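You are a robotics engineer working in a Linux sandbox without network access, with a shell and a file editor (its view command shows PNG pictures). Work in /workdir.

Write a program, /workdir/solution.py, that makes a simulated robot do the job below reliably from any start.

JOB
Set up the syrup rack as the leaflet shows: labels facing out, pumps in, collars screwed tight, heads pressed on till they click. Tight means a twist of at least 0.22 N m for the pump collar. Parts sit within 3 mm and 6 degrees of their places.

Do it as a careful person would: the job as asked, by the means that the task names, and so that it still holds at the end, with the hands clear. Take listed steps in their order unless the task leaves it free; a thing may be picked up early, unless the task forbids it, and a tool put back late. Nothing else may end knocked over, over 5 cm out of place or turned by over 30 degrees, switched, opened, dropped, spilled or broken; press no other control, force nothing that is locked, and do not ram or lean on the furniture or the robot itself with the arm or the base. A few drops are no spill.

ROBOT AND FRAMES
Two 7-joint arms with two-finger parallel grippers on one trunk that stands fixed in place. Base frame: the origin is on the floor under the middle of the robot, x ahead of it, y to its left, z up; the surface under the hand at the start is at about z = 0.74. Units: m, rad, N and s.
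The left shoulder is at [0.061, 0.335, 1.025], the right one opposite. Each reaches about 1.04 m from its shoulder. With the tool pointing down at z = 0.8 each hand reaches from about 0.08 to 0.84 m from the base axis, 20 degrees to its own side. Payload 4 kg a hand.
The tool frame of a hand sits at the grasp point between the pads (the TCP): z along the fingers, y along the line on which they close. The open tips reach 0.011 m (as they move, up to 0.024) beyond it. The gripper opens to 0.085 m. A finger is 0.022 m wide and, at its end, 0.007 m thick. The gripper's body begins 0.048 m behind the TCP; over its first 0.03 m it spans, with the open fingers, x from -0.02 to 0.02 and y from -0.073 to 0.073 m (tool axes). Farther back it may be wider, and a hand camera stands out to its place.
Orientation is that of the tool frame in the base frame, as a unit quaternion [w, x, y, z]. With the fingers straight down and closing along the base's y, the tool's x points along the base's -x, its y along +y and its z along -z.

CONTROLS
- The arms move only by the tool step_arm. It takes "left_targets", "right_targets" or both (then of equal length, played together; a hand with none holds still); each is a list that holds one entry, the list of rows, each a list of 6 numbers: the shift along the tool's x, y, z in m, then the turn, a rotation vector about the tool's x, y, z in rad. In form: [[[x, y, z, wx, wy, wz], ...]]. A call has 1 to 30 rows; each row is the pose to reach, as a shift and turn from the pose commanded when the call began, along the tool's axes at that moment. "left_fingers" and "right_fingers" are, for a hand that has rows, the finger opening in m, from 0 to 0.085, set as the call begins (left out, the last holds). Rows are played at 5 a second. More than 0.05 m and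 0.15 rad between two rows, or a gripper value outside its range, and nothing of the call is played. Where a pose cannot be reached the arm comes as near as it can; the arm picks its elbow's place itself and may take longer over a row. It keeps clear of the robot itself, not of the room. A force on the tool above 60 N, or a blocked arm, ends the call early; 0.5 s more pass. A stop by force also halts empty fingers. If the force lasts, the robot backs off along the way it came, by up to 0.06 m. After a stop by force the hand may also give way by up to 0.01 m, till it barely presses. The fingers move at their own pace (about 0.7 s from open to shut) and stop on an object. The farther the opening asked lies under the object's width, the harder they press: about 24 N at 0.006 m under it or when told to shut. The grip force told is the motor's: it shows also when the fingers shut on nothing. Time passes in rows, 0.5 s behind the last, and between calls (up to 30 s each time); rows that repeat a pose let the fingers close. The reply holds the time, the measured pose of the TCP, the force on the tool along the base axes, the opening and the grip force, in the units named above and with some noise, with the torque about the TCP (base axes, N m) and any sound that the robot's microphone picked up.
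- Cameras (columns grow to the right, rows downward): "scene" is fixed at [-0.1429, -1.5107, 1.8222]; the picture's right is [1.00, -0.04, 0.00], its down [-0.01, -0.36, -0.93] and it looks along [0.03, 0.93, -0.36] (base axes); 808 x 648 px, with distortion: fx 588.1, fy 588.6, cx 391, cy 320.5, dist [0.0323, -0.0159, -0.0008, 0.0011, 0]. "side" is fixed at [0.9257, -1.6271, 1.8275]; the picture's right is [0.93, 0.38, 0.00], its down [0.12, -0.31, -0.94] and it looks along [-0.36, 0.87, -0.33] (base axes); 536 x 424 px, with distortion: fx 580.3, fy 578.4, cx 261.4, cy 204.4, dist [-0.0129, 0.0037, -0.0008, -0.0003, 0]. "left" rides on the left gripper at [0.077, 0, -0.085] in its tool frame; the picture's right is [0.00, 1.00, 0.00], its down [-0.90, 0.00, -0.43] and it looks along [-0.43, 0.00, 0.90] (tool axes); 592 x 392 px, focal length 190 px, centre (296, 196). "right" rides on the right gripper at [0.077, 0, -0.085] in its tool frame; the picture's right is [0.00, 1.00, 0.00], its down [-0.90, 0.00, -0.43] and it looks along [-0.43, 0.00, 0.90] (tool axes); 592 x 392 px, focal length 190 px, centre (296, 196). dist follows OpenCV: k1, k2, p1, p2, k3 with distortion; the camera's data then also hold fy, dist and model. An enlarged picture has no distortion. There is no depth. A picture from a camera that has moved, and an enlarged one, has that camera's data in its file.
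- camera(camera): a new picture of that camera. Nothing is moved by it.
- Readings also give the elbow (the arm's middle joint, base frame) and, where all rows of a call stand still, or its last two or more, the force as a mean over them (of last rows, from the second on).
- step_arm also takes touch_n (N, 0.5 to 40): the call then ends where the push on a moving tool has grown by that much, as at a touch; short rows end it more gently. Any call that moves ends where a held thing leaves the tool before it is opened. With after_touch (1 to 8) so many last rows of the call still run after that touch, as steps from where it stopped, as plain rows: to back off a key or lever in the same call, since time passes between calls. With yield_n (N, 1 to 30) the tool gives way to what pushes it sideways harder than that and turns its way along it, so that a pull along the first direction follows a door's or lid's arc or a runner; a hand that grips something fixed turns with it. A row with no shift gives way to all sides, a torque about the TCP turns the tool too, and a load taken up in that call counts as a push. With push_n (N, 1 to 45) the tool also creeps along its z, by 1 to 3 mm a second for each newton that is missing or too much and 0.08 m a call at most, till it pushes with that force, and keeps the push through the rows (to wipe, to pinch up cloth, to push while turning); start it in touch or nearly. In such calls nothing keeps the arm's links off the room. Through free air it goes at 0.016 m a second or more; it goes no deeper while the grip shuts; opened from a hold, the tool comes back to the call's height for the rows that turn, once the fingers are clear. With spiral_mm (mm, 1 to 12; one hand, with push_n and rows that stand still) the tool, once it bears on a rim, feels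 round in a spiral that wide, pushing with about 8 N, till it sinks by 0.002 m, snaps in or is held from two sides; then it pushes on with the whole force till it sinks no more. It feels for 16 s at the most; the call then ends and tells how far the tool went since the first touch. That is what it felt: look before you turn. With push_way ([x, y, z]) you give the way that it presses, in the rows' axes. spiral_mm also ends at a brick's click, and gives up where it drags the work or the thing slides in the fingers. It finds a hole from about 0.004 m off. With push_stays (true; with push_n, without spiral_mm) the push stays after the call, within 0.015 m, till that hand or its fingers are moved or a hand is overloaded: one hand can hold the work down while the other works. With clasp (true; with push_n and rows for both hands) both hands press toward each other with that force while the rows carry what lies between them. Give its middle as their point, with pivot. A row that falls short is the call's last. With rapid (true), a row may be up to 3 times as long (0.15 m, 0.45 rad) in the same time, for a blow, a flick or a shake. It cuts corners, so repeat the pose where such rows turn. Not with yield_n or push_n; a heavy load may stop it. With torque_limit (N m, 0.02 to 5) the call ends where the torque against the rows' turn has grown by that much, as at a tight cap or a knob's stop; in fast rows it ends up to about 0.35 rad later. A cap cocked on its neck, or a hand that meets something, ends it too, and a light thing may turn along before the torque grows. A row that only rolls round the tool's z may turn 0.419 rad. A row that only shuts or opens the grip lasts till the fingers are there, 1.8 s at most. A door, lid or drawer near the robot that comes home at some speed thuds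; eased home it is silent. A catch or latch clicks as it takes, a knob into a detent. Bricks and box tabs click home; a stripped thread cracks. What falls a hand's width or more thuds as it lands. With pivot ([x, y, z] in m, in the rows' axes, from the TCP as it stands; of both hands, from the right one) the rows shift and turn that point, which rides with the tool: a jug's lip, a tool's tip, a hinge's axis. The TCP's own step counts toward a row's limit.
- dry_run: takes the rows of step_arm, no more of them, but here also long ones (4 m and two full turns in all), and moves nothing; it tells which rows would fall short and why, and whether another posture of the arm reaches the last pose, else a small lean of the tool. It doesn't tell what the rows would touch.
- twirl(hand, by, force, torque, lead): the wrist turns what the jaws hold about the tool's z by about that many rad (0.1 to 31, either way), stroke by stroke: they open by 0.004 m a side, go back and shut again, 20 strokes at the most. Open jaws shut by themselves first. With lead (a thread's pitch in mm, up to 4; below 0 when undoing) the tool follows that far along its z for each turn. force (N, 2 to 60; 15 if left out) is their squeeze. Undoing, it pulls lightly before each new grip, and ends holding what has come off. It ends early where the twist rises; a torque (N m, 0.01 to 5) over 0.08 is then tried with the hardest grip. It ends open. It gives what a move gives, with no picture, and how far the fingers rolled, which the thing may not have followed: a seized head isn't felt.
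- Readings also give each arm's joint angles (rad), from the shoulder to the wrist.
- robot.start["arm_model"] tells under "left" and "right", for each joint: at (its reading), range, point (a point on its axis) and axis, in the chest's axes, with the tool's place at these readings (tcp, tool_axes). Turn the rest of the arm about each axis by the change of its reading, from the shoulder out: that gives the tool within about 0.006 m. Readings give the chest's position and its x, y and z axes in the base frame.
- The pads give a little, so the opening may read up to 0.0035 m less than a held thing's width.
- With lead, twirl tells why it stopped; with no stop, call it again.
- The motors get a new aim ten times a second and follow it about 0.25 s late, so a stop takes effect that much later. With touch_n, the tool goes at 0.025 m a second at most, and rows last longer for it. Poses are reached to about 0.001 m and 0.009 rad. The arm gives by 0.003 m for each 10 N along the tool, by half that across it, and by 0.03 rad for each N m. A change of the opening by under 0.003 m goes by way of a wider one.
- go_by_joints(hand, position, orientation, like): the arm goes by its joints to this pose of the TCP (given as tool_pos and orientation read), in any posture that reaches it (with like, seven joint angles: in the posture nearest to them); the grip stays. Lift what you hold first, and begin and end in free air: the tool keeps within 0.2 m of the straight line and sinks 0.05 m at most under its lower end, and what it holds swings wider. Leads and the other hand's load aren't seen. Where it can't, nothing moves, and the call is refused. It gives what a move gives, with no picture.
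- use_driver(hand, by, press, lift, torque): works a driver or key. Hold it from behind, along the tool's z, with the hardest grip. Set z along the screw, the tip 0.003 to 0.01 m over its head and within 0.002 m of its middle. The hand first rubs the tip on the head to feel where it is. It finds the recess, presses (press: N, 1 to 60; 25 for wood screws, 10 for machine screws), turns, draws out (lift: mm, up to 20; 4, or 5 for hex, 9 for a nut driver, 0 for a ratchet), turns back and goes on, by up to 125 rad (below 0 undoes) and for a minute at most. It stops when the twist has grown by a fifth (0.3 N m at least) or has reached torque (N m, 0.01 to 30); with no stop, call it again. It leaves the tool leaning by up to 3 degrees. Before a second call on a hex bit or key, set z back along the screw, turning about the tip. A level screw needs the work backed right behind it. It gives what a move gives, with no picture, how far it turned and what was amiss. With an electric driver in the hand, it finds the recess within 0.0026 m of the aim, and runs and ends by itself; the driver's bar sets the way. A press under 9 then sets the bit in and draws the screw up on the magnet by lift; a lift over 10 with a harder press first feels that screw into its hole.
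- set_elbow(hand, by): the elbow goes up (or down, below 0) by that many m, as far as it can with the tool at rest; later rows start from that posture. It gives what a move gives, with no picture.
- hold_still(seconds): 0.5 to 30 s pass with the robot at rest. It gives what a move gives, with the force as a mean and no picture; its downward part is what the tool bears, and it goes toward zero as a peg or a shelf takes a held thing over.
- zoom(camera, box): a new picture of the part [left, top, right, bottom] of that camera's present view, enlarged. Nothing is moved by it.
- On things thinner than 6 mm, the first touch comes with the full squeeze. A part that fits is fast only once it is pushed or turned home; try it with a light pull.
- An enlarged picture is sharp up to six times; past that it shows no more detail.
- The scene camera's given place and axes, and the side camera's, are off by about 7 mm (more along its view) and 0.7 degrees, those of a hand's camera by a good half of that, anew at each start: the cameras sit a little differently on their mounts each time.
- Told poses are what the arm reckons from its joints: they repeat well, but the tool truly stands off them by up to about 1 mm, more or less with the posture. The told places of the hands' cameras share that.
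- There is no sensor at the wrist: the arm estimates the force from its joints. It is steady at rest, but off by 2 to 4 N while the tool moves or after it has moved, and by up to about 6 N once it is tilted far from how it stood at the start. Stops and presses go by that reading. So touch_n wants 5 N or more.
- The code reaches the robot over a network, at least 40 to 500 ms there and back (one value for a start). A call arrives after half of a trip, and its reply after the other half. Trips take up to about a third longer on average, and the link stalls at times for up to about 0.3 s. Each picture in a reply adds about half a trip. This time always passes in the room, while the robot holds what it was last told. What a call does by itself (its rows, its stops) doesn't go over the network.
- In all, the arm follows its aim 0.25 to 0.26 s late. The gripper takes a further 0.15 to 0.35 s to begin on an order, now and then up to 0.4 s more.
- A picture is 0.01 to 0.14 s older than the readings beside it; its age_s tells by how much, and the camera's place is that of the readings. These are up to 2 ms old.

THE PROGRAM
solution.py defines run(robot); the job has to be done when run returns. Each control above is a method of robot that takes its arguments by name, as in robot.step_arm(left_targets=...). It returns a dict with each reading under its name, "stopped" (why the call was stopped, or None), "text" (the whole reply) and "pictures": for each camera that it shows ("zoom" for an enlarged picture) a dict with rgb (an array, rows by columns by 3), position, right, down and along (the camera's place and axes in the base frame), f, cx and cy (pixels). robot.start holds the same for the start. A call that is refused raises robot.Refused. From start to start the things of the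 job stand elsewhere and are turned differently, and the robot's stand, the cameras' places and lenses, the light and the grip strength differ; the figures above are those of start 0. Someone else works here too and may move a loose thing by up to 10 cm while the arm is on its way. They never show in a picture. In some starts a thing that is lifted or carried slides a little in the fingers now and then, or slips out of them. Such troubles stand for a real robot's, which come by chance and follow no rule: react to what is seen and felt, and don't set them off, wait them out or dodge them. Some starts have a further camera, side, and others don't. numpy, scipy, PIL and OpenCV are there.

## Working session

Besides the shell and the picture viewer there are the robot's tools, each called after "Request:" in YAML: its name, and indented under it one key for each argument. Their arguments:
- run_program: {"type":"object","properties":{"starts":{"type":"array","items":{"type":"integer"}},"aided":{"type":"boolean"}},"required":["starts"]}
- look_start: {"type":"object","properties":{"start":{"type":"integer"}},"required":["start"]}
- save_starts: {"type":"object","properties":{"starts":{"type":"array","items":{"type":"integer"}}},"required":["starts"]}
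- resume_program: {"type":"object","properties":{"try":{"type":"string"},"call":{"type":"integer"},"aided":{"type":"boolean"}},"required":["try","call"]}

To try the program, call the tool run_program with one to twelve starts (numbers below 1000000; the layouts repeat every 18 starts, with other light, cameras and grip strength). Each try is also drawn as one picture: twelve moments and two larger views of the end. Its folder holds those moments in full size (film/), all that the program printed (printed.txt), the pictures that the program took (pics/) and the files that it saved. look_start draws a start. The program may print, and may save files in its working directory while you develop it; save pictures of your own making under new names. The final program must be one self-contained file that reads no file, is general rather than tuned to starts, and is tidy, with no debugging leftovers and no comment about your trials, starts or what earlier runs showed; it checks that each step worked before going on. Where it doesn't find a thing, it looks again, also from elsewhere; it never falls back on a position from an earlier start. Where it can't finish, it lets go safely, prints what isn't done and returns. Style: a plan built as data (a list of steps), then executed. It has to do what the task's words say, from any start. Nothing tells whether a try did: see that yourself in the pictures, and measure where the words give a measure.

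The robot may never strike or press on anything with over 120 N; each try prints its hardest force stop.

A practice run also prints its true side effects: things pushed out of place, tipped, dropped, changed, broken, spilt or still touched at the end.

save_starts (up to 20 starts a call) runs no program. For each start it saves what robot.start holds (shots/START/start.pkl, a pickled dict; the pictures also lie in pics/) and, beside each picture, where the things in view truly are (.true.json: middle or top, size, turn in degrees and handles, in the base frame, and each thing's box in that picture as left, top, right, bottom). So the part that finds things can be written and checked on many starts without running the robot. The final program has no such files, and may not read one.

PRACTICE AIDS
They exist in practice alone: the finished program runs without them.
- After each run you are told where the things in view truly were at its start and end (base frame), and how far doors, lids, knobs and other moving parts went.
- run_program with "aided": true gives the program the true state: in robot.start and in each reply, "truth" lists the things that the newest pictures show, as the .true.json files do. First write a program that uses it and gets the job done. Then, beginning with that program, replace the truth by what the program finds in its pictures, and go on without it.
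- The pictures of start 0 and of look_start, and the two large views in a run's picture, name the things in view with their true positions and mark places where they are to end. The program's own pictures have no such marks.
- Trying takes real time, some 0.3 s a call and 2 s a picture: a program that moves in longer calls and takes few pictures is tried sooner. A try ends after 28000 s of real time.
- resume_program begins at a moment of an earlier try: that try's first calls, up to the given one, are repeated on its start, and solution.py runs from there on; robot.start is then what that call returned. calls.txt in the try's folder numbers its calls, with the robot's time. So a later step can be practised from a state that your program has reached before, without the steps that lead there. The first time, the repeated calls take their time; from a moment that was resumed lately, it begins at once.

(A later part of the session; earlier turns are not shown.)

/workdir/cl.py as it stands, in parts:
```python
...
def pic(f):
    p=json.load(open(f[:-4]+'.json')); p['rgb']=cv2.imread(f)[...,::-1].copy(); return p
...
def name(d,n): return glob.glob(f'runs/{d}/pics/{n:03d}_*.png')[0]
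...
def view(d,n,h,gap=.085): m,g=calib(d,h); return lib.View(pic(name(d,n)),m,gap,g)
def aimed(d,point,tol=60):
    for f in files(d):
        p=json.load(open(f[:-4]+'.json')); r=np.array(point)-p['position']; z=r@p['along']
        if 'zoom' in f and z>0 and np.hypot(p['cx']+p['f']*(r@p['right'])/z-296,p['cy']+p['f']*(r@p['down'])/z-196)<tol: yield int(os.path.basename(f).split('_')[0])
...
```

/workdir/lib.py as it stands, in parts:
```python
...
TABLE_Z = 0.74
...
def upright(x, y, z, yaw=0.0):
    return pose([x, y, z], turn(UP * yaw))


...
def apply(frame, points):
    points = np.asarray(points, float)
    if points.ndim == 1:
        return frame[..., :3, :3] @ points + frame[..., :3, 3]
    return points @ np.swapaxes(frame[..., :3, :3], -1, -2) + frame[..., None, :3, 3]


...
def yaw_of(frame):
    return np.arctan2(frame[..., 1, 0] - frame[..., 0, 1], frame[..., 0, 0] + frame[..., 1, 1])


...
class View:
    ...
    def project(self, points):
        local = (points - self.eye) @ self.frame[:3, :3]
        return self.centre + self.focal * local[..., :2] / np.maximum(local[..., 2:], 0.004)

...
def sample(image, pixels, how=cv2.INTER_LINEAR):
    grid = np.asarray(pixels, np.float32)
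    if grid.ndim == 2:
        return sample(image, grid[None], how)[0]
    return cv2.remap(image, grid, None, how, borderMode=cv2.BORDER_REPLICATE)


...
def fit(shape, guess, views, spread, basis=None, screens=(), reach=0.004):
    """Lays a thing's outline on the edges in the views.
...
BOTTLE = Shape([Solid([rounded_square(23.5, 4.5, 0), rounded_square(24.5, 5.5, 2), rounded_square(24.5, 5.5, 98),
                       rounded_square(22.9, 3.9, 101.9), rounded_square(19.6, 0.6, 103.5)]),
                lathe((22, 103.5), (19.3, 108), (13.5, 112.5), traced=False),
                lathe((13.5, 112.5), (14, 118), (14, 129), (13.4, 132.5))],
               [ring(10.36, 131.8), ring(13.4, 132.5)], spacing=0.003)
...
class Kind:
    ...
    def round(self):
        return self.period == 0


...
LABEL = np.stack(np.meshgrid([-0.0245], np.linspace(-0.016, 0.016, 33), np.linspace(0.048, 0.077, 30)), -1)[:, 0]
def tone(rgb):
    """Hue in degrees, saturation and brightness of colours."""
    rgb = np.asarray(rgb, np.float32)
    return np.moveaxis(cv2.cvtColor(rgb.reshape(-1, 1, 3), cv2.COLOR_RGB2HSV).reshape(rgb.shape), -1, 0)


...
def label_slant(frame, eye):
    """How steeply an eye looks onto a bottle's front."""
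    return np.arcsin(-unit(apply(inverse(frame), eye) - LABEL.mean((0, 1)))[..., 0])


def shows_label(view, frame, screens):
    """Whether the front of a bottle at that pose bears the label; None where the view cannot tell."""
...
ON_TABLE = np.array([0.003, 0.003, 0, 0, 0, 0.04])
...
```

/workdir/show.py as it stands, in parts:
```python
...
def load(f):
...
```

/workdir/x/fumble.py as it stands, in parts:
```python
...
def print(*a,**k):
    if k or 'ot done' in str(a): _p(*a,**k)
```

```bash
cd /workdir; cat src/70_hands.py
```

```text
# ---------------------------------------------------------------------------- moving, looking, carrying

SLIDE = 0.013        # a part may have slid this far down in the fingers unseen
MAY_HAVE_TURNED = {TAG: [(0, -TAG_PLAY, 0), (0, TAG_PLAY, 0)], HEAD: np.outer(np.radians(np.arange(12, 360, 12)), UP)}
TWISTS = rotation(np.outer(np.radians(np.arange(-24, 25, 6)), UP))
SWINGS = (-0.36, -0.24, -0.12, 0.12, 0.24, 0.36)
LOOKOUT_Z = TABLE_Z + 0.34
LOOKOUTS = [(-0.04, 0.36), (-0.33, 0.26), (-0.33, -0.14), (0.03, -0.29), (-0.2, -0.3), (-0.14, 0.04), (0.08, 0.3),
            (-0.2, 0.46), (-0.42, 0.06), (0.1, -0.26)]      # from the rack


@dataclass
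class Load:
    """A part in the fingers: its pose in the tool frame, where it was taken from and where it is bound."""
    arm: Arm
    part: Thing
    held: np.ndarray
    origin: np.ndarray
    target: np.ndarray
    slid: float = 0.0       # the camera tells only roughly how far it has slid


def unless_stopped(stop):
    if stop:
        raise Setback(stop)


class Handler:
    """Moves the hands clear of the things, looks for parts, takes them and sets them down."""

    def __init__(self, robot):
        self.rig, self.scene, self.load = Rig(robot), Scene(), None
        self.lookouts, self.deadline = cycle(LOOKOUTS), np.inf

    @property
    def overdue(self):
        return self.rig.clock > self.deadline

    def obstacles(self):
        return self.scene.obstacles(self.load and self.load.part)

    def balls(self, arm, gap=None):
        """The hand with its load."""
        balls = gripper_balls(min(gap or arm.gap, OPEN))
        if self.load and self.load.arm is arm:
            balls = np.r_[balls, part_balls(self.load.part.shape, self.load.held)]
        return balls

    def way_to(self, arm, goal, gap=None):
        stops = route(arm, arm.aim, goal, self.balls(arm), self.balls(arm, gap), self.obstacles())
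        return stops if stops and np.isfinite(rehearse(arm, [[arm.aim, *stops]], self.obstacles())[0]) else None

    def move(self, arm, goal, gap=None):
        stops = self.way_to(arm, goal, gap)
        if stops is None:
            self.untangle(arm)
            stops = self.way_to(arm, goal, gap)
        if stops is None:
            raise Setback(f"no free way for the {arm.name} hand")
        stop = arm.go(*stops, speed=0.8 if self.load else 1.0, rest=1, fingers=gap)
        self.check_load()
        unless_stopped(stop)

    def travel(self, arm, goal, gap=None):
        self.park(self.rig.other(arm))
        self.move(arm, goal, gap)

    def park(self, arm):
        if length(arm.aim[:3, 3] - arm.home[:3, 3]) > 0.03:
            self.move(arm, arm.home)

    def untangle(self, arm):
        """Lifts the hand and takes it home by the joints, which brings the elbow back up."""
        if arm.aim[2, 3] < LOOKOUT_Z - 0.01:
            arm.go(*(within_reach(arm, shifted(arm.aim, UP * up))
                     for up in np.linspace(0, LOOKOUT_Z - arm.aim[2, 3], 4)[1:]))
        arm.go_by_joints(arm.home)

    def get_bearings(self):
        """Brings both cameras over the table, calibrates them and surveys the things."""
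        for arm in sorted(self.rig.arms, key=lambda arm: arm.side * arm.aim[1, 3]):
            goal = pose([0.58, 0.2 * arm.side, LOOKOUT_Z], leaning(0.0, 0.49))
            if not arm.go_by_joints(goal):
                arm.go_by_joints(arm.home)
                arm.go(goal, rest=1)
        for arm in self.rig.arms:
            picture = arm.picture()
            arm.mount = calibrate_mount([self.rig.robot.start["pictures"][arm.name], picture])[0]
            arm.gains = grey_gains(View(picture, arm.mount, arm.gap))
            self.scene.overviews.append(View(picture, arm.mount, arm.gap, arm.gains))
        for arm in reversed(self.rig.arms):
            self.scene.take_in(arm)
        self.search(self.scene.complete)

    def look_down_on(self, place):
        arm = self.rig.arms[int(place[1] < 0)]
        bearing = np.arctan2(*(place - arm.shoulder[:2])[::-1])
        tools = pose([*place, LOOKOUT_Z], leaning(0.7 * bearing, np.radians([28, 36, 15, 45, 0, 55])))
        tool = tools[np.argmin(np.minimum(strain(arm, tools), [40, 40, 40, 40, 40, 10]) + 0.4 * np.arange(6))]
        self.travel(arm, within_reach(arm, tool), OPEN)
        return arm

    def search(self, found, near=None):
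        """Looks from one place after another until what is wanted has been found; failing that, it is left for now."""
        examined = []
        if KINDS["stem"] in self.scene.upset and self.scene.lacks(KINDS["stem"]):
            self.look_into_stand()
        for count in range(len(LOOKOUTS) + 1):
            if found() or self.overdue:
                break
            rack = self.scene.fixtures.get("rack")
            middle = rack.position[:2] if rack else TABLE_GRID.mean((0, 1))[:2]
            place = near[:2] - [0.09, 0] if count == 0 and near is not None else middle + next(self.lookouts)
            with suppress(Setback):
                self.scene.take_in(self.look_down_on(np.maximum(place, [0.32, -1])))
                for kind, flavour, point in self.scene.traces():
                    looks = sum(length(point - other) < 0.04 for other in examined)
                    if (kind, flavour) in self.scene.missing() and looks < 2:
                        examined.append(point)
                        self.examine(kind, flavour, point)
        if not found():
            self.scene.sought = {kind: self.scene.count(kind) for kind in KINDS.values()}

    def find_missing(self):
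        """Looks for whatever has gone missing since the last such search."""
        if self.scene.last_seen is not None:
            self.search(self.scene.complete, self.scene.last_seen)
        self.scene.last_seen = None

    def go_round(self, point, worth, count):
        """Brings a camera to one place after another that shows a point, the most worthwhile first; yields its arm."""
        eyes = []
        for _ in range(count):
            options = [(cost - worth(eye, eyes), arm, tool, eye) for arm in self.rig.arms
                       for tool, cost in zip(*vantages(arm, point, self.obstacles()))
                       for eye in [apply(tool, CAMERA[:3, 3])] if all(length(eye - other) > 0.05 for other in eyes)]
            if not options:
                return
            _, arm, tool, eye = min(options, key=lambda option: option[0])
            eyes.append(eye)
            self.travel(arm, tool, OPEN)
            yield arm

    def side_after_side(self, point, radius, count):
        """Goes round a point by places that lie well apart and leave what is around it in plain sight."""
        def worth(eye, eyes):
            apart = sum(min(length(eye - last), 0.2) for last in eyes[-1:])
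            return 5 * self.scene.share_in_sight(point + ring(radius, 0, 8), eye) + 10 * apart

        return self.go_round(point, worth, count)

    def look_into_stand(self):
        """Looks for missing stems in the stand's holes, where one that has dropped back may lean over."""
        scene, kind, views = self.scene, KINDS["stem"], []
        holes = [Thing(ROOM_TO_LEAN, hole) for hole in scene.fixtures["stand"].frame @ pose(STAND_HOLES)
                 if all(length(stem.middle[:2] - hole[:2, 3]) > 0.02 for stem in scene.loose(kind))]
        zones, scene.zones = scene.zones, scene.zones + holes
        with suppress(Setback):
            for arm in self.side_after_side(np.mean([hole.middle for hole in holes], 0), 0.03, 3):
                views.append([arm.look(hole.middle, 0.075) for hole in holes])
        scene.zones = zones
        for hole, close in zip(holes, zip(*views)):
            frame, match = measure_in_hole(close, hole.frame, scene.screens())
            if match > 0.55 and scene.lacks(kind):
                scene.add(Thing(STEM, frame, kind))

    def examine(self, kind, flavour, point):
        """Looks from several sides at what may be a fallen part."""
        scene, things, radius = self.scene, self.scene.screens(), kind.shape.radius
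        views, masks = [], []
        for arm in self.side_after_side(point, 0.7 * radius, 4):
            view = arm.look(point, 1.3 * radius + 0.025)
            found = [mask for mask in patches(view, kind, flavour, things)
                     if length(place_of(view, mask, things) - point) < radius + 0.035]
            if not found:
                return
            views, masks, point = [*views[-1:], view], [*masks[-1:], found[0]], place_of(view, found[0], things)
            frame = measure_fallen(views, masks, kind, things) if len(views) > 1 else None
            if frame is not None:
                scene.add(Thing(kind.shape, frame, kind, flavour))
                return

    def find_label(self, bottle):
        """Goes round a bottle until it is known which side bears the label."""
        views = self.go_round(bottle.middle, lambda eye, _: 4 * self.scene.sides_in_doubt(bottle, eye), 6)
        while not label_known(bottle):
            arm = next(views, None)
            if arm is None or not self.scene.read_label(arm, bottle):
                self.lose(bottle)

    def lose(self, part, why="is not where it was seen"):
        self.scene.forget(part)
        raise Setback(f"the {part.kind.name} {why}")

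    def remeasure(self, arm, thing, point, span, spread=ON_TABLE, turns=()):
        """Measures a thing anew with this arm's camera, if in doubt also at other turns; tells whether it is there."""
        view, screens, kind = arm.look(point, span), self.scene.screens(thing), thing.kind
        if kind and kind.round and thing.posture != LYING:
            spread = spread * [1, 1, 1, 1, 1, 0]

        def settled(frame):
            for share in (1.0, 0.8, 0.8):
                before, (frame, match) = frame, fit(thing.shape, frame, [view], share * spread, pose(point), screens,
                                                    2.7 * share * spread[0])
                if match > 0.8 and length(turn_of((frame @ inverse(before))[:3, :3])) < 0.015:
                    break
            return frame, match

        fits = [settled(thing.frame)]
        if fits[0][1] < 0.85 or thing.shape is TAG:
            fits += [settled(thing.frame @ rotation(vector)) for vector in turns]
        frame, match = max(fits, key=lambda found: found[1] + 0.05 * (found is fits[0])
                           - 40 * length(found[0][:3, 3] - thing.position))
        there = match > (kind.match if kind else 0.5)
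        if thing.shape is STEM:
            there &= recognise(view, kind, frame, screens) is not None
        elif thing.shape is TAG:
            there &= any(flavour_of(*colours_of(view, side, frame, screens)[:2]) == thing.flavour
                         for side in (TAG, TAG_EDGE))
        if there:
            thing.frame = frame
        return there

    def check_load(self):
        """Keeps track of the load. One that drops right over its origin or target is looked for there first."""
        load = self.load
        if load:
            part = load.part
            part.frame = load.arm.tool @ load.held
            if load.arm.gap < part.kind.width * 0.6:
                self.load = None
                places = [load.target] if part.shape is STEM else [load.origin, load.target]
                below = [frame for frame in places if length((frame - part.frame)[:2, 3]) < 0.008]
                if not below:
                    self.lose(part, "slipped out of the fingers")
                part.frame = below[0]
                raise Setback(f"the {part.kind.name} slipped straight down")

    def measure_load(self, in_doubt=False):
        """Looks whether the part has slid, swung or twisted in the fingers; only a clear change is taken for that."""
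        load, (margin, twist_allowed) = self.load, (0.1, 0.012) if in_doubt else (0.2, 0.04)
        grip, shape = load.part.grip, load.part.shape
        view, twists = load.arm.look(grip, 0.045), TWISTS if shape in (BOTTLE, HEAD) else np.eye(4)[None]
        guess, play = view.tool @ load.held, 0.04 * (len(twists) > 1)
        ahead = unit(np.cross(view.tool[:3, 1], guess[:3, 2]))
        basis = pose(grip, np.c_[ahead, np.cross(guess[:3, 2], ahead), guess[:3, 2]])
        slight, gross = np.array([[0.0007, 0.0005, 0.0007, 0.003, 0.008, play], [0.004, 0.0005, 0.004, 0, 0.1, play]])

        def best_fit(guesses, spread, reach, finish):
            fits = [fit(shape, frame, [view], spread, basis, reach=reach) for frame in guesses]
            return fit(shape, best_of(fits)[0], [view], finish, basis, reach=min(reach, 0.004))

        unmoved, match = best_fit(guess @ twists, slight, 0.002, slight * [0.3, 0.3, 0.3, 1, 1, 1])
        if match < 0.9 - margin:
            swung = [turned_about(guess, grip, view.tool[:3, 1] * swing) for swing in SWINGS]
            moved, better = best_of([best_fit(guess @ twists, gross, 0.014, 2 * slight),
                                     best_fit(swung, gross * [0.25, 1, 0.25, 1, 0.6, 1], 0.004, 2 * slight)])
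            if better > max(match + margin, 0.82):
                guess, load.slid, match = moved, load.slid + abs(moved - guess)[2, 3], 0.0
        if match > 0.7 and abs(twist := yaw_of(inverse(guess) @ unmoved)) > twist_allowed:
            guess = guess @ rotation(UP * twist)
        load.held, load.part.frame = inverse(view.tool) @ guess, guess

    def approach(self, leg, gap):
        """Brings the hand just over a part, as seen from there; returns the tool pose that meets the part."""
        arm, part, planned = leg.arm, leg.part, leg.part.frame
        self.scene.tried.append(part.frame @ leg.hold)
        self.travel(arm, shifted(part.frame @ leg.hold, part.up * HOVER), opening(part.kind))
        others = MAY_HAVE_TURNED.get(part.shape, ()) if tilt_of(planned) < 0.1 else ()
        if not self.remeasure(arm, part, part.grip, 0.055, turns=others):
            self.lose(part)
        goal = part.frame @ leg.hold
        if length(turn_of((part.frame @ inverse(planned))[:3, :3])) > 0.2:
            raise Setback(f"the {part.kind.name} is askew")
        if clearance(goal, gripper_balls(arm.gap if gap is None else gap), self.scene.obstacles(part)) < -0.0015:
            raise Setback(f"the {part.kind.name} is in too tight a spot")
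        for other in self.scene.astray(arm, arm.look()):
            self.lose(other)
        unless_stopped(arm.go(arm.exact(shifted(goal, part.up * 0.03)), speed=0.3, fingers=gap))
        return goal

    def grip(self, leg, gap=0.0):
        arm, part = leg.arm, leg.part
        short = arm.feel_down(self.approach(leg, None), 12, up=part.up)
        if short > 0.003:
            self.lose(part, "is blocked")
        if self.rig.reply["stopped"]:
            arm.go(shifted(arm.aim, UP * 0.001))
        arm.set_fingers(gap)
        if abs(arm.gap - part.kind.width) > 0.004:
            self.lose(part, "was not gripped")

    def take(self, leg):
        arm, part, kind = leg.arm, leg.part, leg.part.kind
        self.grip(leg)
        self.remeasure(arm, part, part.grip, 0.045, ON_TABLE * [0.4, 0.4, 0, 0, 0, 0.8])
        aside = apply(inverse(arm.tool), part.grip)[1]
        part.frame = shifted(part.frame, arm.tool[:3, 1] * (np.clip(aside, -0.0007, 0.0007) - aside))
        self.load = Load(arm, part, inverse(arm.tool) @ part.frame, part.frame, leg.target)
        tools = arm.exact(part.way_out @ inverse(self.load.held))
        stop = arm.go(*tools[1:], shifted(tools[-1], UP * kind.lift), speed=0.4, rest=1)
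        self.check_load()
        unless_stopped(stop)

    def lower(self, goal):
        """Lowers the load until it bears; tells how far above the tool pose given that was."""
        short = self.load.arm.feel_down(goal, 8, beyond=0.005 + self.load.slid)
        self.check_load()
        return short

    def let_go(self, arm, gap):
        self.load = None
        arm.set_fingers(gap)
        arm.go(within_reach(arm, shifted(arm.aim, UP * HOVER)), speed=0.6, rest=1)

    def set_down(self, target):
        arm, part = self.load.arm, self.load.part
        self.travel(arm, shifted(target @ inverse(self.load.held), UP * part.kind.lift))
        self.measure_load()
        goal = target @ inverse(self.load.held)
        arm.settle(shifted(goal, UP * (part.kind.lift - 0.003)))
        if self.lower(goal) > SLIDE:
            arm.go(shifted(goal, UP * part.kind.lift), speed=0.4)
            raise Setback(f"something is under the {part.kind.name}")
        part.frame = target
        self.let_go(arm, opening(part.kind))

    def stage(self, leg):
        self.take(leg)
        self.set_down(leg.target)

    def haul(self, leg):
        """Carries a lying bottle by its body to where it can be raised; it then has to be found anew."""
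        self.scene.forget(*self.scene.loose(KINDS["bottle"], leg.part.flavour))
        self.stage(leg)
        self.scene.forget(leg.part)

    def drag(self, leg):
        arm, part, shift = leg.arm, leg.part, leg.target[:3, 3] - leg.part.position
        arm.feel_down(self.approach(leg, 0.0), 6, beyond=0.008)
        begin = arm.tool
        arm.press_down(7, shift)
        part.frame = shifted(part.frame, (arm.tool - begin)[:3, 3] * [1, 1, 0])
        self.let_go(arm, None)
        if part.posture == LYING:
            self.scene.forget(part)

    def raise_up(self, leg):
        """Swings a lying bottle up in a grip so light that it can swivel and hang straight."""
        arm, bottle, edge = leg.arm, leg.part, np.array([BOTTLE_HALF, 0, 0])
        planned = bottle.frame
        self.grip(leg, bottle.kind.width - 0.0025)
        target, to_go = bottle.frame @ inverse(planned) @ leg.target, np.linspace(0.9, 0, 10)
        frames = target @ pose(edge, turn(np.outer(to_go, [0, tilt_of(bottle.frame), 0]))) @ pose(-edge)
        drawn = (bottle.position - apply(target, edge)) * [1, 1, 0]
        frames = shifted(frames, np.outer(np.clip(2.5 * to_go - 1.25, 0, 1), drawn) + np.outer(1 - to_go, UP * 0.003))
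        first, last = lean_of(leg.hold), lean_of(leg.last_hold)
        self.load = Load(arm, bottle, inverse(leg.last_hold), target, target)
        holds = grasp(bottle.kind, 0.0 if first > 0 else np.pi, last + (first - last) * to_go)
        arm.go(*frames @ holds, speed=0.4, touch_n=30)
        arm.set_fingers(0.0)
        self.check_load()
        self.put_aside(right_here=target[2, 3] < TABLE_Z + 0.004)

    def put_aside(self, right_here=False):
        """Lowers the load onto bare table just as it hangs; it then has to be found anew."""
        arm, part = self.load.arm, self.load.part
        spots = [] if right_here else self.scene.bare_spots(part)[:10]
        for spot in sorted(spots, key=lambda spot: length(spot - part.middle)):
            over = within_reach(arm, shifted(arm.aim, (spot - part.middle) * [1, 1, 0] + UP * 0.02))
            if self.way_to(arm, over):
                self.move(arm, over)
                break
        self.lower(shifted(arm.aim, UP * (TABLE_Z - apply(part.frame, part.shape.corners)[:, 2].min())))
        self.scene.forget(part)
        self.let_go(arm, opening(part.kind) + 0.006)

    def recover(self):
        """Frees the hands after a setback: a part that is still held goes back, or else onto bare table."""
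        for remedy in (self.check_load, lambda: self.set_down(self.load.origin), self.put_aside,
                       lambda: self.put_aside(right_here=True)):
            with suppress(Setback):
                if self.load:
                    remedy()
        for arm in self.rig.arms:
            if clearance(arm.tool, gripper_balls(arm.gap), self.obstacles()) < 0.01:
                self.let_go(arm, arm.gap + 0.008 if arm.reading("grasp_force") > 5 else None)
```

```bash
cd /workdir; cat src/40_find.py; cat cl.py
```

```text
# ---------------------------------------------------------------------------- finding things

CELL, TABLE_GREY = 0.002, 140
TABLE_GRID = np.stack(np.meshgrid(np.arange(0.16, 1.1, CELL), np.arange(-0.75, 0.8, CELL), [TABLE_Z],
                                  indexing="ij"), -1)[:, :, 0].astype(np.float32)
HUES = {"caramel": (20, 10), "banana": (52, 20), "cherry": (355, 14), "mint": (138, 30)}
LABEL = np.stack(np.meshgrid([-0.0245], np.linspace(-0.016, 0.016, 33), np.linspace(0.048, 0.077, 30)), -1)[:, 0]


def tone(rgb):
    """Hue in degrees, saturation and brightness of colours."""
    rgb = np.asarray(rgb, np.float32)
    return np.moveaxis(cv2.cvtColor(rgb.reshape(-1, 1, 3), cv2.COLOR_RGB2HSV).reshape(rgb.shape), -1, 0)


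def has_hue(hue, wanted):
    return abs(wrap(hue - wanted[0], 360)) < wanted[1]


def grey_gains(view):
    """The gains that give the table the same neutral grey in every camera."""
    points = TABLE_GRID[150:330:4, 250:550:4].reshape(-1, 3).astype(float)
    colours = sample(view.rgb, view.project(points[in_sight(view, points)])) + 1
    greys = colours.mean(1, keepdims=True)
    return TABLE_GREY / (np.median(colours / greys, 0) * np.median(greys))


def silhouette(view, things, swell=0.0):
    mask = np.zeros(view.rgb.shape[:2], np.uint8)
    for thing in things:
        for solid in thing.shape.solids:
            corners = view.project(apply(thing.frame, solid.corners)).clip(-9000, 9000)
            cv2.fillConvexPoly(mask, cv2.convexHull(corners.round().astype(np.int32)), 1)
    return cv2.dilate(mask, None, iterations=round(swell * view.scale)) > 0


def hand_silhouette(view):
    mask, balls = np.zeros(view.rgb.shape[:2], np.uint8), balls_in_view(view.gap)
    directions = unit(np.concatenate([ring(1, height, 8) for height in (-2.4, -0.4, 0.4, 2.4)]))
    for ball in balls:
        corners = view.project(apply(view.tool, ball[:3] + directions * (ball[3] + 0.0035)))
        cv2.fillConvexPoly(mask, cv2.convexHull(corners.round().astype(np.int32)), 1)
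    return mask > 0


def likely_places(view, shape, least, screens, yaws=(0.0,)):
    """Upright poses at which a shape's level loops lie best on the picture's edges, the best first."""
    picture = np.log(view.rgb + 25)
    usable = np.pad(~(hand_silhouette(view) | silhouette(view, screens))[1:-1, 1:-1], 1).astype(np.float32)
    scores, total = np.zeros((len(yaws),) + TABLE_GRID.shape[:2], np.float32), 0
    half = int(shape.radius / CELL) + 2
    for height in {round(loop[0, 2], 2) for loop in shape.loops} - {0}:
        loops = [loop for loop in shape.loops if round(loop[0, 2], 2) == height]
        pixels = view.project(TABLE_GRID + np.float32(UP * loops[0][0, 2]))
        gx, gy = np.gradient(sample(picture, pixels, cv2.INTER_CUBIC), axis=(0, 1))
        weight = sample(usable, pixels) / ((gx * gx + gy * gy).sum(-1) + 0.006)
        edges = [weight * (gx * gx - gy * gy).sum(-1), weight * (2 * gx * gy).sum(-1)]
        points, ways = trace(loops, CELL / 2)
        rarity = np.mean((ways @ ways.T) ** 2, 1) ** -0.5
        total += rarity.sum()
        for score, yaw in zip(scores, yaws):
            cells = tuple((half + points @ turn(UP * yaw).T / CELL).round().astype(int).T[:2])
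            angle = 2 * (np.arctan2(ways[:, 0], -ways[:, 1]) + yaw)
            for edge, part in zip(edges, (np.cos(angle), np.sin(angle))):
                kernel = np.zeros((2 * half + 1,) * 2, np.float32)
                np.add.at(kernel, cells, part * rarity)
                score += cv2.filter2D(edge, -1, kernel, borderType=cv2.BORDER_CONSTANT)
    best = scores.max(0) / total
    tops = np.argwhere((best == cv2.dilate(best, np.ones((15, 15)))) & (best > least))
    tops = tops[np.argsort(-best[tuple(tops.T)])[:12]]
    return [upright(*TABLE_GRID[i, j, :2], TABLE_Z, yaws[scores[:, i, j].argmax()]) for i, j in tops]


def colours_of(view, shape, frame, screens=()):
    """Hue, saturation and brightness of pixels that show a thing."""
    points = apply(frame, shape.filling)
    points = points[in_sight(view, points, screens)]
    return tone(sample(view.rgb, view.project(points)) if len(points) else np.zeros((1, 3)))


def measure_standing(view, kind, position, screens=()):
    """The best fit of an upright part near that position, at any turn that there is room for."""
    spread = np.array([0.002, 0.002, 0, 0, 0, 0 if kind.round else 0.12])
    yaws = [0.0] if kind.round else np.arange(0, kind.period - 0.01, np.radians(15))
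    guesses = np.array([upright(*position, yaw) for yaw in yaws])
    room = clearance(guesses, np.c_[kind.shape.filling, np.zeros(len(kind.shape.filling))], screens, 0.0)
    frame, _ = best_of(fit(kind.shape, guess, [view], spread, screens=screens, reach=0.006)
                       for guess in guesses[room > room.max() - 0.006])
    return fit(kind.shape, frame, [view], spread * 0.5, screens=screens)


def measure_leaflet(views, rack):
    guesses = [rack.frame @ shifted(LEAFLET_ON_RACK, [x, y, 0])
               for x in (-0.007, 0.007) for y in np.linspace(-0.05, 0.05, 11)]
    spread = np.array([0.005, 0.005, 0, 0, 0, 0.02])
    return best_of(fit(SHEET, guess, views, spread, screens=[rack], reach=0.012) for guess in guesses)[0]


def flavour_of(hue, saturation):
    """The flavour whose colour most of the pixels have, or None."""
    shares = {name: np.mean(has_hue(hue, wanted) & (saturation > 0.33)) for name, wanted in HUES.items()}
    best = max(shares, key=shares.get)
    return best if shares[best] > 0.22 else None


def recognise(view, kind, frame, screens):
    """The part at that pose, if the colours there fit its kind."""
    hue, saturation, brightness = colours_of(view, kind.shape, frame, screens)
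    flavour = flavour_of(hue, saturation)
    fits = {"flavour": flavour is not None,
            "brass": flavour == "banana",
            "black": np.median(saturation) < 0.3 and np.percentile(brightness, 15) < 100,
            "white": np.percentile(saturation, 65) < 0.3 and np.percentile(brightness, 80) > 70}[kind.colour]
    return Thing(kind.shape, frame, kind, flavour if kind.colour == "flavour" else None) if fits else None


def label_slant(frame, eye):
    """How steeply an eye looks onto a bottle's front."""
    return np.arcsin(-unit(apply(inverse(frame), eye) - LABEL.mean((0, 1)))[..., 0])


def shows_label(view, frame, screens):
    """Whether the front of a bottle at that pose bears the label; None where the view cannot tell."""
    points = apply(frame, LABEL.reshape(-1, 3))
    if label_slant(frame, view.eye) < np.radians(12) or not in_sight(view, points[::7], screens).all():
        return None
    _, saturation, brightness = tone(sample(view.rgb, view.project(points).reshape(*LABEL.shape[:2], 2)))
    logs = np.log(brightness + 10)
    lettering = np.std(cv2.GaussianBlur(logs, (0, 0), 1) - cv2.GaussianBlur(logs, (0, 0), 5))
    if np.median(saturation) > 0.45 or lettering < 0.02:
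        return False
    return True if np.median(saturation) < 0.32 and np.median(brightness) > 75 and lettering > 0.038 else None


def looks_bare(view, spot, radius):
    points = spot + np.concatenate([ring(radius * share, 0, 24) for share in (0.15, 0.45, 0.75, 1.0)])
    if not in_sight(view, points).all():
        return False
    _, saturation, brightness = tone(sample(view.rgb, view.project(points)))
    return saturation.max() < 0.25 and brightness.min() > 0.62 * brightness.max()
"""pictures of clean runs"""
import json,glob,cv2,numpy as np,sys,os
from functools import cache
import lib,show
def pic(f):
    p=json.load(open(f[:-4]+'.json')); p['rgb']=cv2.imread(f)[...,::-1].copy(); return p
def files(d): return sorted(glob.glob(f'runs/{d}/pics/*.png'),key=lambda f:int(os.path.basename(f).split('_')[0]))
def name(d,n): return glob.glob(f'runs/{d}/pics/{n:03d}_*.png')[0]
@cache
def calib(d,h):
    fs=[f for f in files(d) if f.endswith(h+'.png')][:2]; m=lib.calibrate_mount([pic(f) for f in fs])[0]
    return m,lib.grey_gains(lib.View(pic(fs[1]),m,.085))
def view(d,n,h,gap=.085): m,g=calib(d,h); return lib.View(pic(name(d,n)),m,gap,g)
def aimed(d,point,tol=60):
    for f in files(d):
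        p=json.load(open(f[:-4]+'.json')); r=np.array(point)-p['position']; z=r@p['along']
        if 'zoom' in f and z>0 and np.hypot(p['cx']+p['f']*(r@p['right'])/z-296,p['cy']+p['f']*(r@p['down'])/z-196)<tol: yield int(os.path.basename(f).split('_')[0])
def sheet(d,ns,cols,sc):
    ims=[]
    for n in ns:
        im=pic(name(d,n))['rgb']; cv2.putText(im,str(n),(3,24),0,0.9,(255,255,0),2); ims.append(im)
    show.grid(ims,cols,sc=sc)
if __name__=='__main__': sheet(sys.argv[1],list(map(int,sys.argv[4:])),int(sys.argv[2]),float(sys.argv[3]))
```

```bash
cd /workdir; ls runs/027_start182 | head; cat runs/027_start182/printed.txt; ls shots | head -40; python3 - <<'E'
import json,glob
for s in (2,20,38):
    for f in glob.glob(f'/workdir/shots/{s}/pics/*scene*.true.json'):
        t=json.load(open(f)); 
        print(f)
        for x in (t if isinstance(t,list) else t.get('things',t)): print(x)
        break
    break
E
```

```text
calls.txt
film
film.png
pics
printed.txt
solution.py
stem of the caramel syrup: the stem is not where it was seen
head of the mint syrup: the head is not where it was seen
The rack is set up.
0
1
10
11
12
13
14
15
16
17
18
19
2
20
21
22
23
24
25
26
27
28
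29
3
30
31
32
33
34
35
36
37
4
5
6
7
8
9
/workdir/shots/2/pics/000_scene.true.json
{'name': 'caramel bottle', 'centre': [0.401, 0.189, 0.806], 'size': [0.05, 0.05, 0.133], 'yaw': -82.0, 'tilt': 0, 'foot_top_z': [0.74, 0.873], 'box': [422, 366, 444, 411]}
{'name': 'pump stem', 'centre': [0.61, -0.265, 0.83], 'size': [0.028, 0.028, 0.165], 'yaw': -90.0, 'tilt': 0, 'foot_top_z': [0.748, 0.913], 'box': [433, 494, 446, 517]}
{'name': 'caramel tag', 'centre': [0.485, -0.009, 0.763], 'size': [0.044, 0.006, 0.038], 'yaw': -90.0, 'tilt': 0, 'foot_top_z': [0.744, 0.782], 'box': [427, 440, 436, 460]}
{'name': 'banana bottle', 'centre': [0.743, 0.46, 0.806], 'size': [0.05, 0.05, 0.133], 'yaw': -10.0, 'tilt': 0, 'foot_top_z': [0.74, 0.873], 'box': [557, 352, 583, 395]}
{'name': 'pump stem', 'centre': [0.61, -0.325, 0.83], 'size': [0.028, 0.028, 0.165], 'yaw': -90.0, 'tilt': 0, 'foot_top_z': [0.748, 0.913], 'box': [421, 516, 435, 575]}
{'name': 'banana tag', 'centre': [0.485, 0.147, 0.763], 'size': [0.044, 0.006, 0.038], 'yaw': -90.0, 'tilt': 0, 'foot_top_z': [0.744, 0.782], 'box': [449, 407, 457, 425]}
{'name': 'cherry bottle', 'centre': [0.829, 0.316, 0.806], 'size': [0.05, 0.05, 0.133], 'yaw': 94.0, 'tilt': 0, 'foot_top_z': [0.74, 0.873], 'box': [578, 385, 605, 426]}
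{'name': 'pump stem', 'centre': [0.68, -0.265, 0.83], 'size': [0.028, 0.028, 0.165], 'yaw': -90.0, 'tilt': 0, 'foot_top_z': [0.748, 0.913], 'box': [465, 507, 480, 566]}
{'name': 'cherry tag', 'centre': [0.485, -0.087, 0.763], 'size': [0.044, 0.006, 0.038], 'yaw': -90.0, 'tilt': 0, 'foot_top_z': [0.744, 0.782], 'box': [414, 458, 424, 480]}
{'name': 'mint bottle', 'centre': [0.385, 0.33, 0.806], 'size': [0.05, 0.05, 0.133], 'yaw': -18.0, 'tilt': 0, 'foot_top_z': [0.74, 0.873], 'box': [436, 343, 457, 385]}
{'name': 'pump stem', 'centre': [0.68, -0.325, 0.83], 'size': [0.028, 0.028, 0.165], 'yaw': -90.0, 'tilt': 0, 'foot_top_z': [0.748, 0.913], 'box': [454, 530, 470, 590]}
{'name': 'mint tag', 'centre': [0.485, 0.069, 0.763], 'size': [0.044, 0.006, 0.038], 'yaw': -90.0, 'tilt': 0, 'foot_top_z': [0.744, 0.782], 'box': [439, 422, 448, 441]}
{'name': 'pump collar', 'centre': [0.714, 0.322, 0.749], 'size': [0.038, 0.038, 0.018], 'yaw': -171.0, 'tilt': 0, 'foot_top_z': [0.74, 0.758], 'box': [541, 404, 555, 416]}
{'name': 'pump head', 'centre': [0.587, -0.032, 0.752], 'size': [0.03, 0.058, 0.024], 'yaw': 147.0, 'tilt': 0, 'foot_top_z': [0.74, 0.764], 'box': [455, 467, 475, 483]}
{'name': 'pump collar', 'centre': [0.552, 0.163, 0.749], 'size': [0.038, 0.038, 0.018], 'yaw': 119.0, 'tilt': 0, 'foot_top_z': [0.74, 0.758], 'box': [470, 417, 484, 431]}
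{'name': 'pump head', 'centre': [0.554, -0.115, 0.752], 'size': [0.03, 0.058, 0.024], 'yaw': -33.0, 'tilt': 0, 'foot_top_z': [0.74, 0.764], 'box': [430, 482, 451, 497]}
```

```bash
cd /workdir; cat runs/027_start181/printed.txt; head -80 runs/027_start181/calls.txt | cut -c1-200
```

```text
head of the caramel syrup: the head was not gripped
head of the banana syrup: the head is askew
head of the cherry syrup: left hand out of reach, approached as far as the arm can
head of the cherry syrup: the head is askew
Not done: head of the mint syrup
1 9.6 s go_by_joints
2 18.8 s go_by_joints
3 18.9 s camera
4 19.2 s camera
5 19.5 s camera
6 20.1 s zoom
7 21.4 s zoom
8 22.4 s zoom
9 22.7 s zoom
10 23.1 s zoom
11 23.4 s zoom
12 23.6 s zoom
13 23.9 s zoom
14 24.2 s zoom
15 24.9 s zoom
16 25.7 s zoom
17 26.4 s zoom
18 27.1 s camera
19 27.4 s zoom
20 27.8 s zoom
21 28.1 s zoom
22 28.5 s zoom
23 28.9 s zoom
24 29.1 s zoom
25 29.3 s zoom
26 29.5 s zoom
27 32.6 s step_arm
28 34.8 s step_arm
29 34.9 s camera
30 35.3 s zoom
31 37.6 s step_arm
32 37.7 s camera
33 38.1 s zoom
34 38.9 s zoom
35 40.7 s go_by_joints
36 43.2 s step_arm
37 47.2 s step_arm
38 47.3 s zoom
39 47.6 s camera
40 48.8 s step_arm
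41 50.7 s step_arm
42 52.1 s step_arm
43 53.5 s step_arm
44 54.8 s step_arm
45 57.2 s step_arm
46 57.3 s camera
47 60.0 s step_arm
48 60.2 s zoom
49 62.5 s step_arm
50 62.7 s zoom
51 64.7 s step_arm
52 64.8 s zoom
53 72.1 s step_arm
54 72.3 s zoom
55 73.8 s step_arm
56 73.9 s zoom
57 76.4 s step_arm
58 76.5 s zoom
59 86.0 s step_arm
60 88.9 s step_arm
61 89.1 s zoom
62 89.3 s camera
63 90.5 s step_arm
64 92.3 s step_arm
65 93.6 s step_arm
66 93.7 s zoom
67 95.2 s step_arm
68 99.5 s step_arm
69 99.6 s zoom
70 100.0 s zoom
71 101.5 s step_arm
72 102.5 s step_arm
73 105.2 s step_arm
74 106.7 s step_arm
75 107.9 s step_arm
76 109.5 s step_arm
77 109.7 s zoom
78 110.0 s zoom
79 113.8 s step_arm
80 113.9 s zoom
```

```bash
cd /workdir; cat > t182.py <<'E'
import cl,lib,numpy as np,json
from lib import *
d='027_start182'
ns=list(cl.aimed(d,[0.385,0.33,0.806],40)); print(ns)
for n in ns:
    p=cl.pic(cl.name(d,n))
    for h in ('left',):
        v=cl.view(d,n,h)
        fr,m=fit(BOTTLE,upright(0.385,0.33,TABLE_Z,np.radians(-18+90)),[v],ON_TABLE,reach=0.008)
        print(n,'eye',v.eye.round(3),'match',round(m,2),'yaw',np.degrees(yaw_of(fr)).round())
        for k in range(4):
            side=fr@upright(0,0,0,k*np.pi/2)
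            sl=np.degrees(label_slant(side,v.eye))
            if sl<3: continue
            pts=apply(side,LABEL.reshape(-1,3))
            _,s,b=tone(sample(v.rgb,v.project(pts).reshape(*LABEL.shape[:2],2)))
            logs=np.log(b+10); let=np.std(cv2.GaussianBlur(logs,(0,0),1)-cv2.GaussianBlur(logs,(0,0),5))
            print('    side',k,'slant',round(sl),shows_label(v,side,[]),'sat',np.median(s).round(2),'br',np.median(b).round(),'let',round(float(let),3))
E
python3 t182.py
```

```text
[26, 31, 157]
26 eye [0.613 0.2   1.186] match 0.93 yaw 72.0
    side 0 slant 3 None sat 0.15 br 96.0 let 0.023
    side 1 slant 31 False sat 0.38 br 78.0 let 0.006
31 eye [0.613 0.2   1.186] match 0.93 yaw 72.0
    side 0 slant 3 None sat 0.15 br 102.0 let 0.022
    side 1 slant 31 False sat 0.38 br 83.0 let 0.006
157 eye [0.375 0.311 1.043] match 0.95 yaw 72.0
```

```bash
cd /workdir; sed -i 's/0.806\],40)/0.806],330)/; s/for h in (.left.,):/for h in (("left",) if p["position"][1]>-0.05 else ("right",)):/' t182.py; python3 t182.py; sed -n 145,162p runs/027_start182/calls.txt; ls runs/027_start182/pics | sed -n 55,80p
```

```text
[20, 25, 26, 30, 31, 37, 38, 42, 46, 54, 58, 157, 163]
20 eye [ 0.606 -0.199  1.188] match 0.73 yaw 71.0
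    side 0 slant 36 True sat 0.18 br 111.0 let 0.135
    side 1 slant 32 None sat 0.38 br 77.0 let 0.006
25 eye [0.613 0.2   1.186] match 0.88 yaw 72.0
    side 0 slant 3 None sat 0.14 br 99.0 let 0.021
    side 1 slant 31 None sat 0.41 br 78.0 let 0.006
26 eye [0.613 0.2   1.186] match 0.93 yaw 72.0
    side 0 slant 3 None sat 0.15 br 96.0 let 0.023
    side 1 slant 31 False sat 0.38 br 78.0 let 0.006
30 eye [0.613 0.2   1.186] match 0.78 yaw 67.0
    side 1 slant 31 None sat 0.4 br 83.0 let 0.005
31 eye [0.613 0.2   1.186] match 0.93 yaw 72.0
    side 0 slant 3 None sat 0.15 br 102.0 let 0.022
    side 1 slant 31 False sat 0.38 br 83.0 let 0.006
37 eye [0.698 0.364 1.186] match 0.78 yaw 72.0
    side 1 slant 33 None sat 0.41 br 72.0 let 0.071
    side 2 slant 12 None sat 0.4 br 69.0 let 0.134
38 eye [0.698 0.364 1.186] match 0.62 yaw 72.0
    side 1 slant 33 None sat 0.42 br 70.0 let 0.069
    side 2 slant 12 True sat 0.24 br 106.0 let 0.195
42 eye [0.409 0.257 1.186] match 0.0 yaw 72.0
    side 0 slant 6 None sat 0.02 br 138.0 let 0.003
    side 1 slant 3 None sat 0.03 br 142.0 let 0.005
46 eye [0.409 0.257 1.186] match 0.92 yaw 72.0
    side 0 slant 6 None sat 0.15 br 89.0 let 0.038
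    side 1 slant 4 None sat 0.67 br 134.0 let 0.027
54 eye [ 0.4   -0.129  1.187] match 0.77 yaw 71.0
    side 0 slant 44 None sat 0.18 br 125.0 let 0.144
    side 1 slant 14 None sat 0.17 br 114.0 let 0.115
58 eye [0.36  0.417 1.045] match 0.93 yaw 72.0
    side 2 slant 12 None sat 0.23 br 117.0 let 0.039
    side 3 slant 6 None sat 0.75 br 106.0 let 0.046
157 eye [0.375 0.311 1.043] match 0.95 yaw 72.0
163 eye [0.371 0.31  0.987] match 0.82 yaw 72.0
145 196.6 s step_arm
146 199.4 s step_arm
147 200.7 s step_arm
148 202.0 s step_arm
149 203.4 s step_arm
150 203.6 s zoom
151 203.9 s zoom
152 205.3 s step_arm
153 205.5 s zoom
154 205.8 s zoom
155 211.3 s step_arm
156 214.9 s step_arm
157 215.0 s zoom
158 218.2 s step_arm
159 218.4 s zoom
160 221.0 s step_arm
161 221.1 s zoom
162 223.7 s step_arm
030_zoom.json
030_zoom.png
031_zoom.json
031_zoom.png
035_left.json
035_left.png
036_zoom.json
036_zoom.png
037_zoom.json
037_zoom.png
038_zoom.json
038_zoom.png
041_left.json
041_left.png
042_zoom.json
042_zoom.png
043_zoom.json
043_zoom.png
044_zoom.json
044_zoom.png
045_zoom.json
045_zoom.png
046_zoom.json
046_zoom.png
050_right.json
050_right.png
```

```bash
cd /workdir; python3 cl.py 027_start182 3 0.9 35 37 38 46 58 177
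```

```text
(no output)
```

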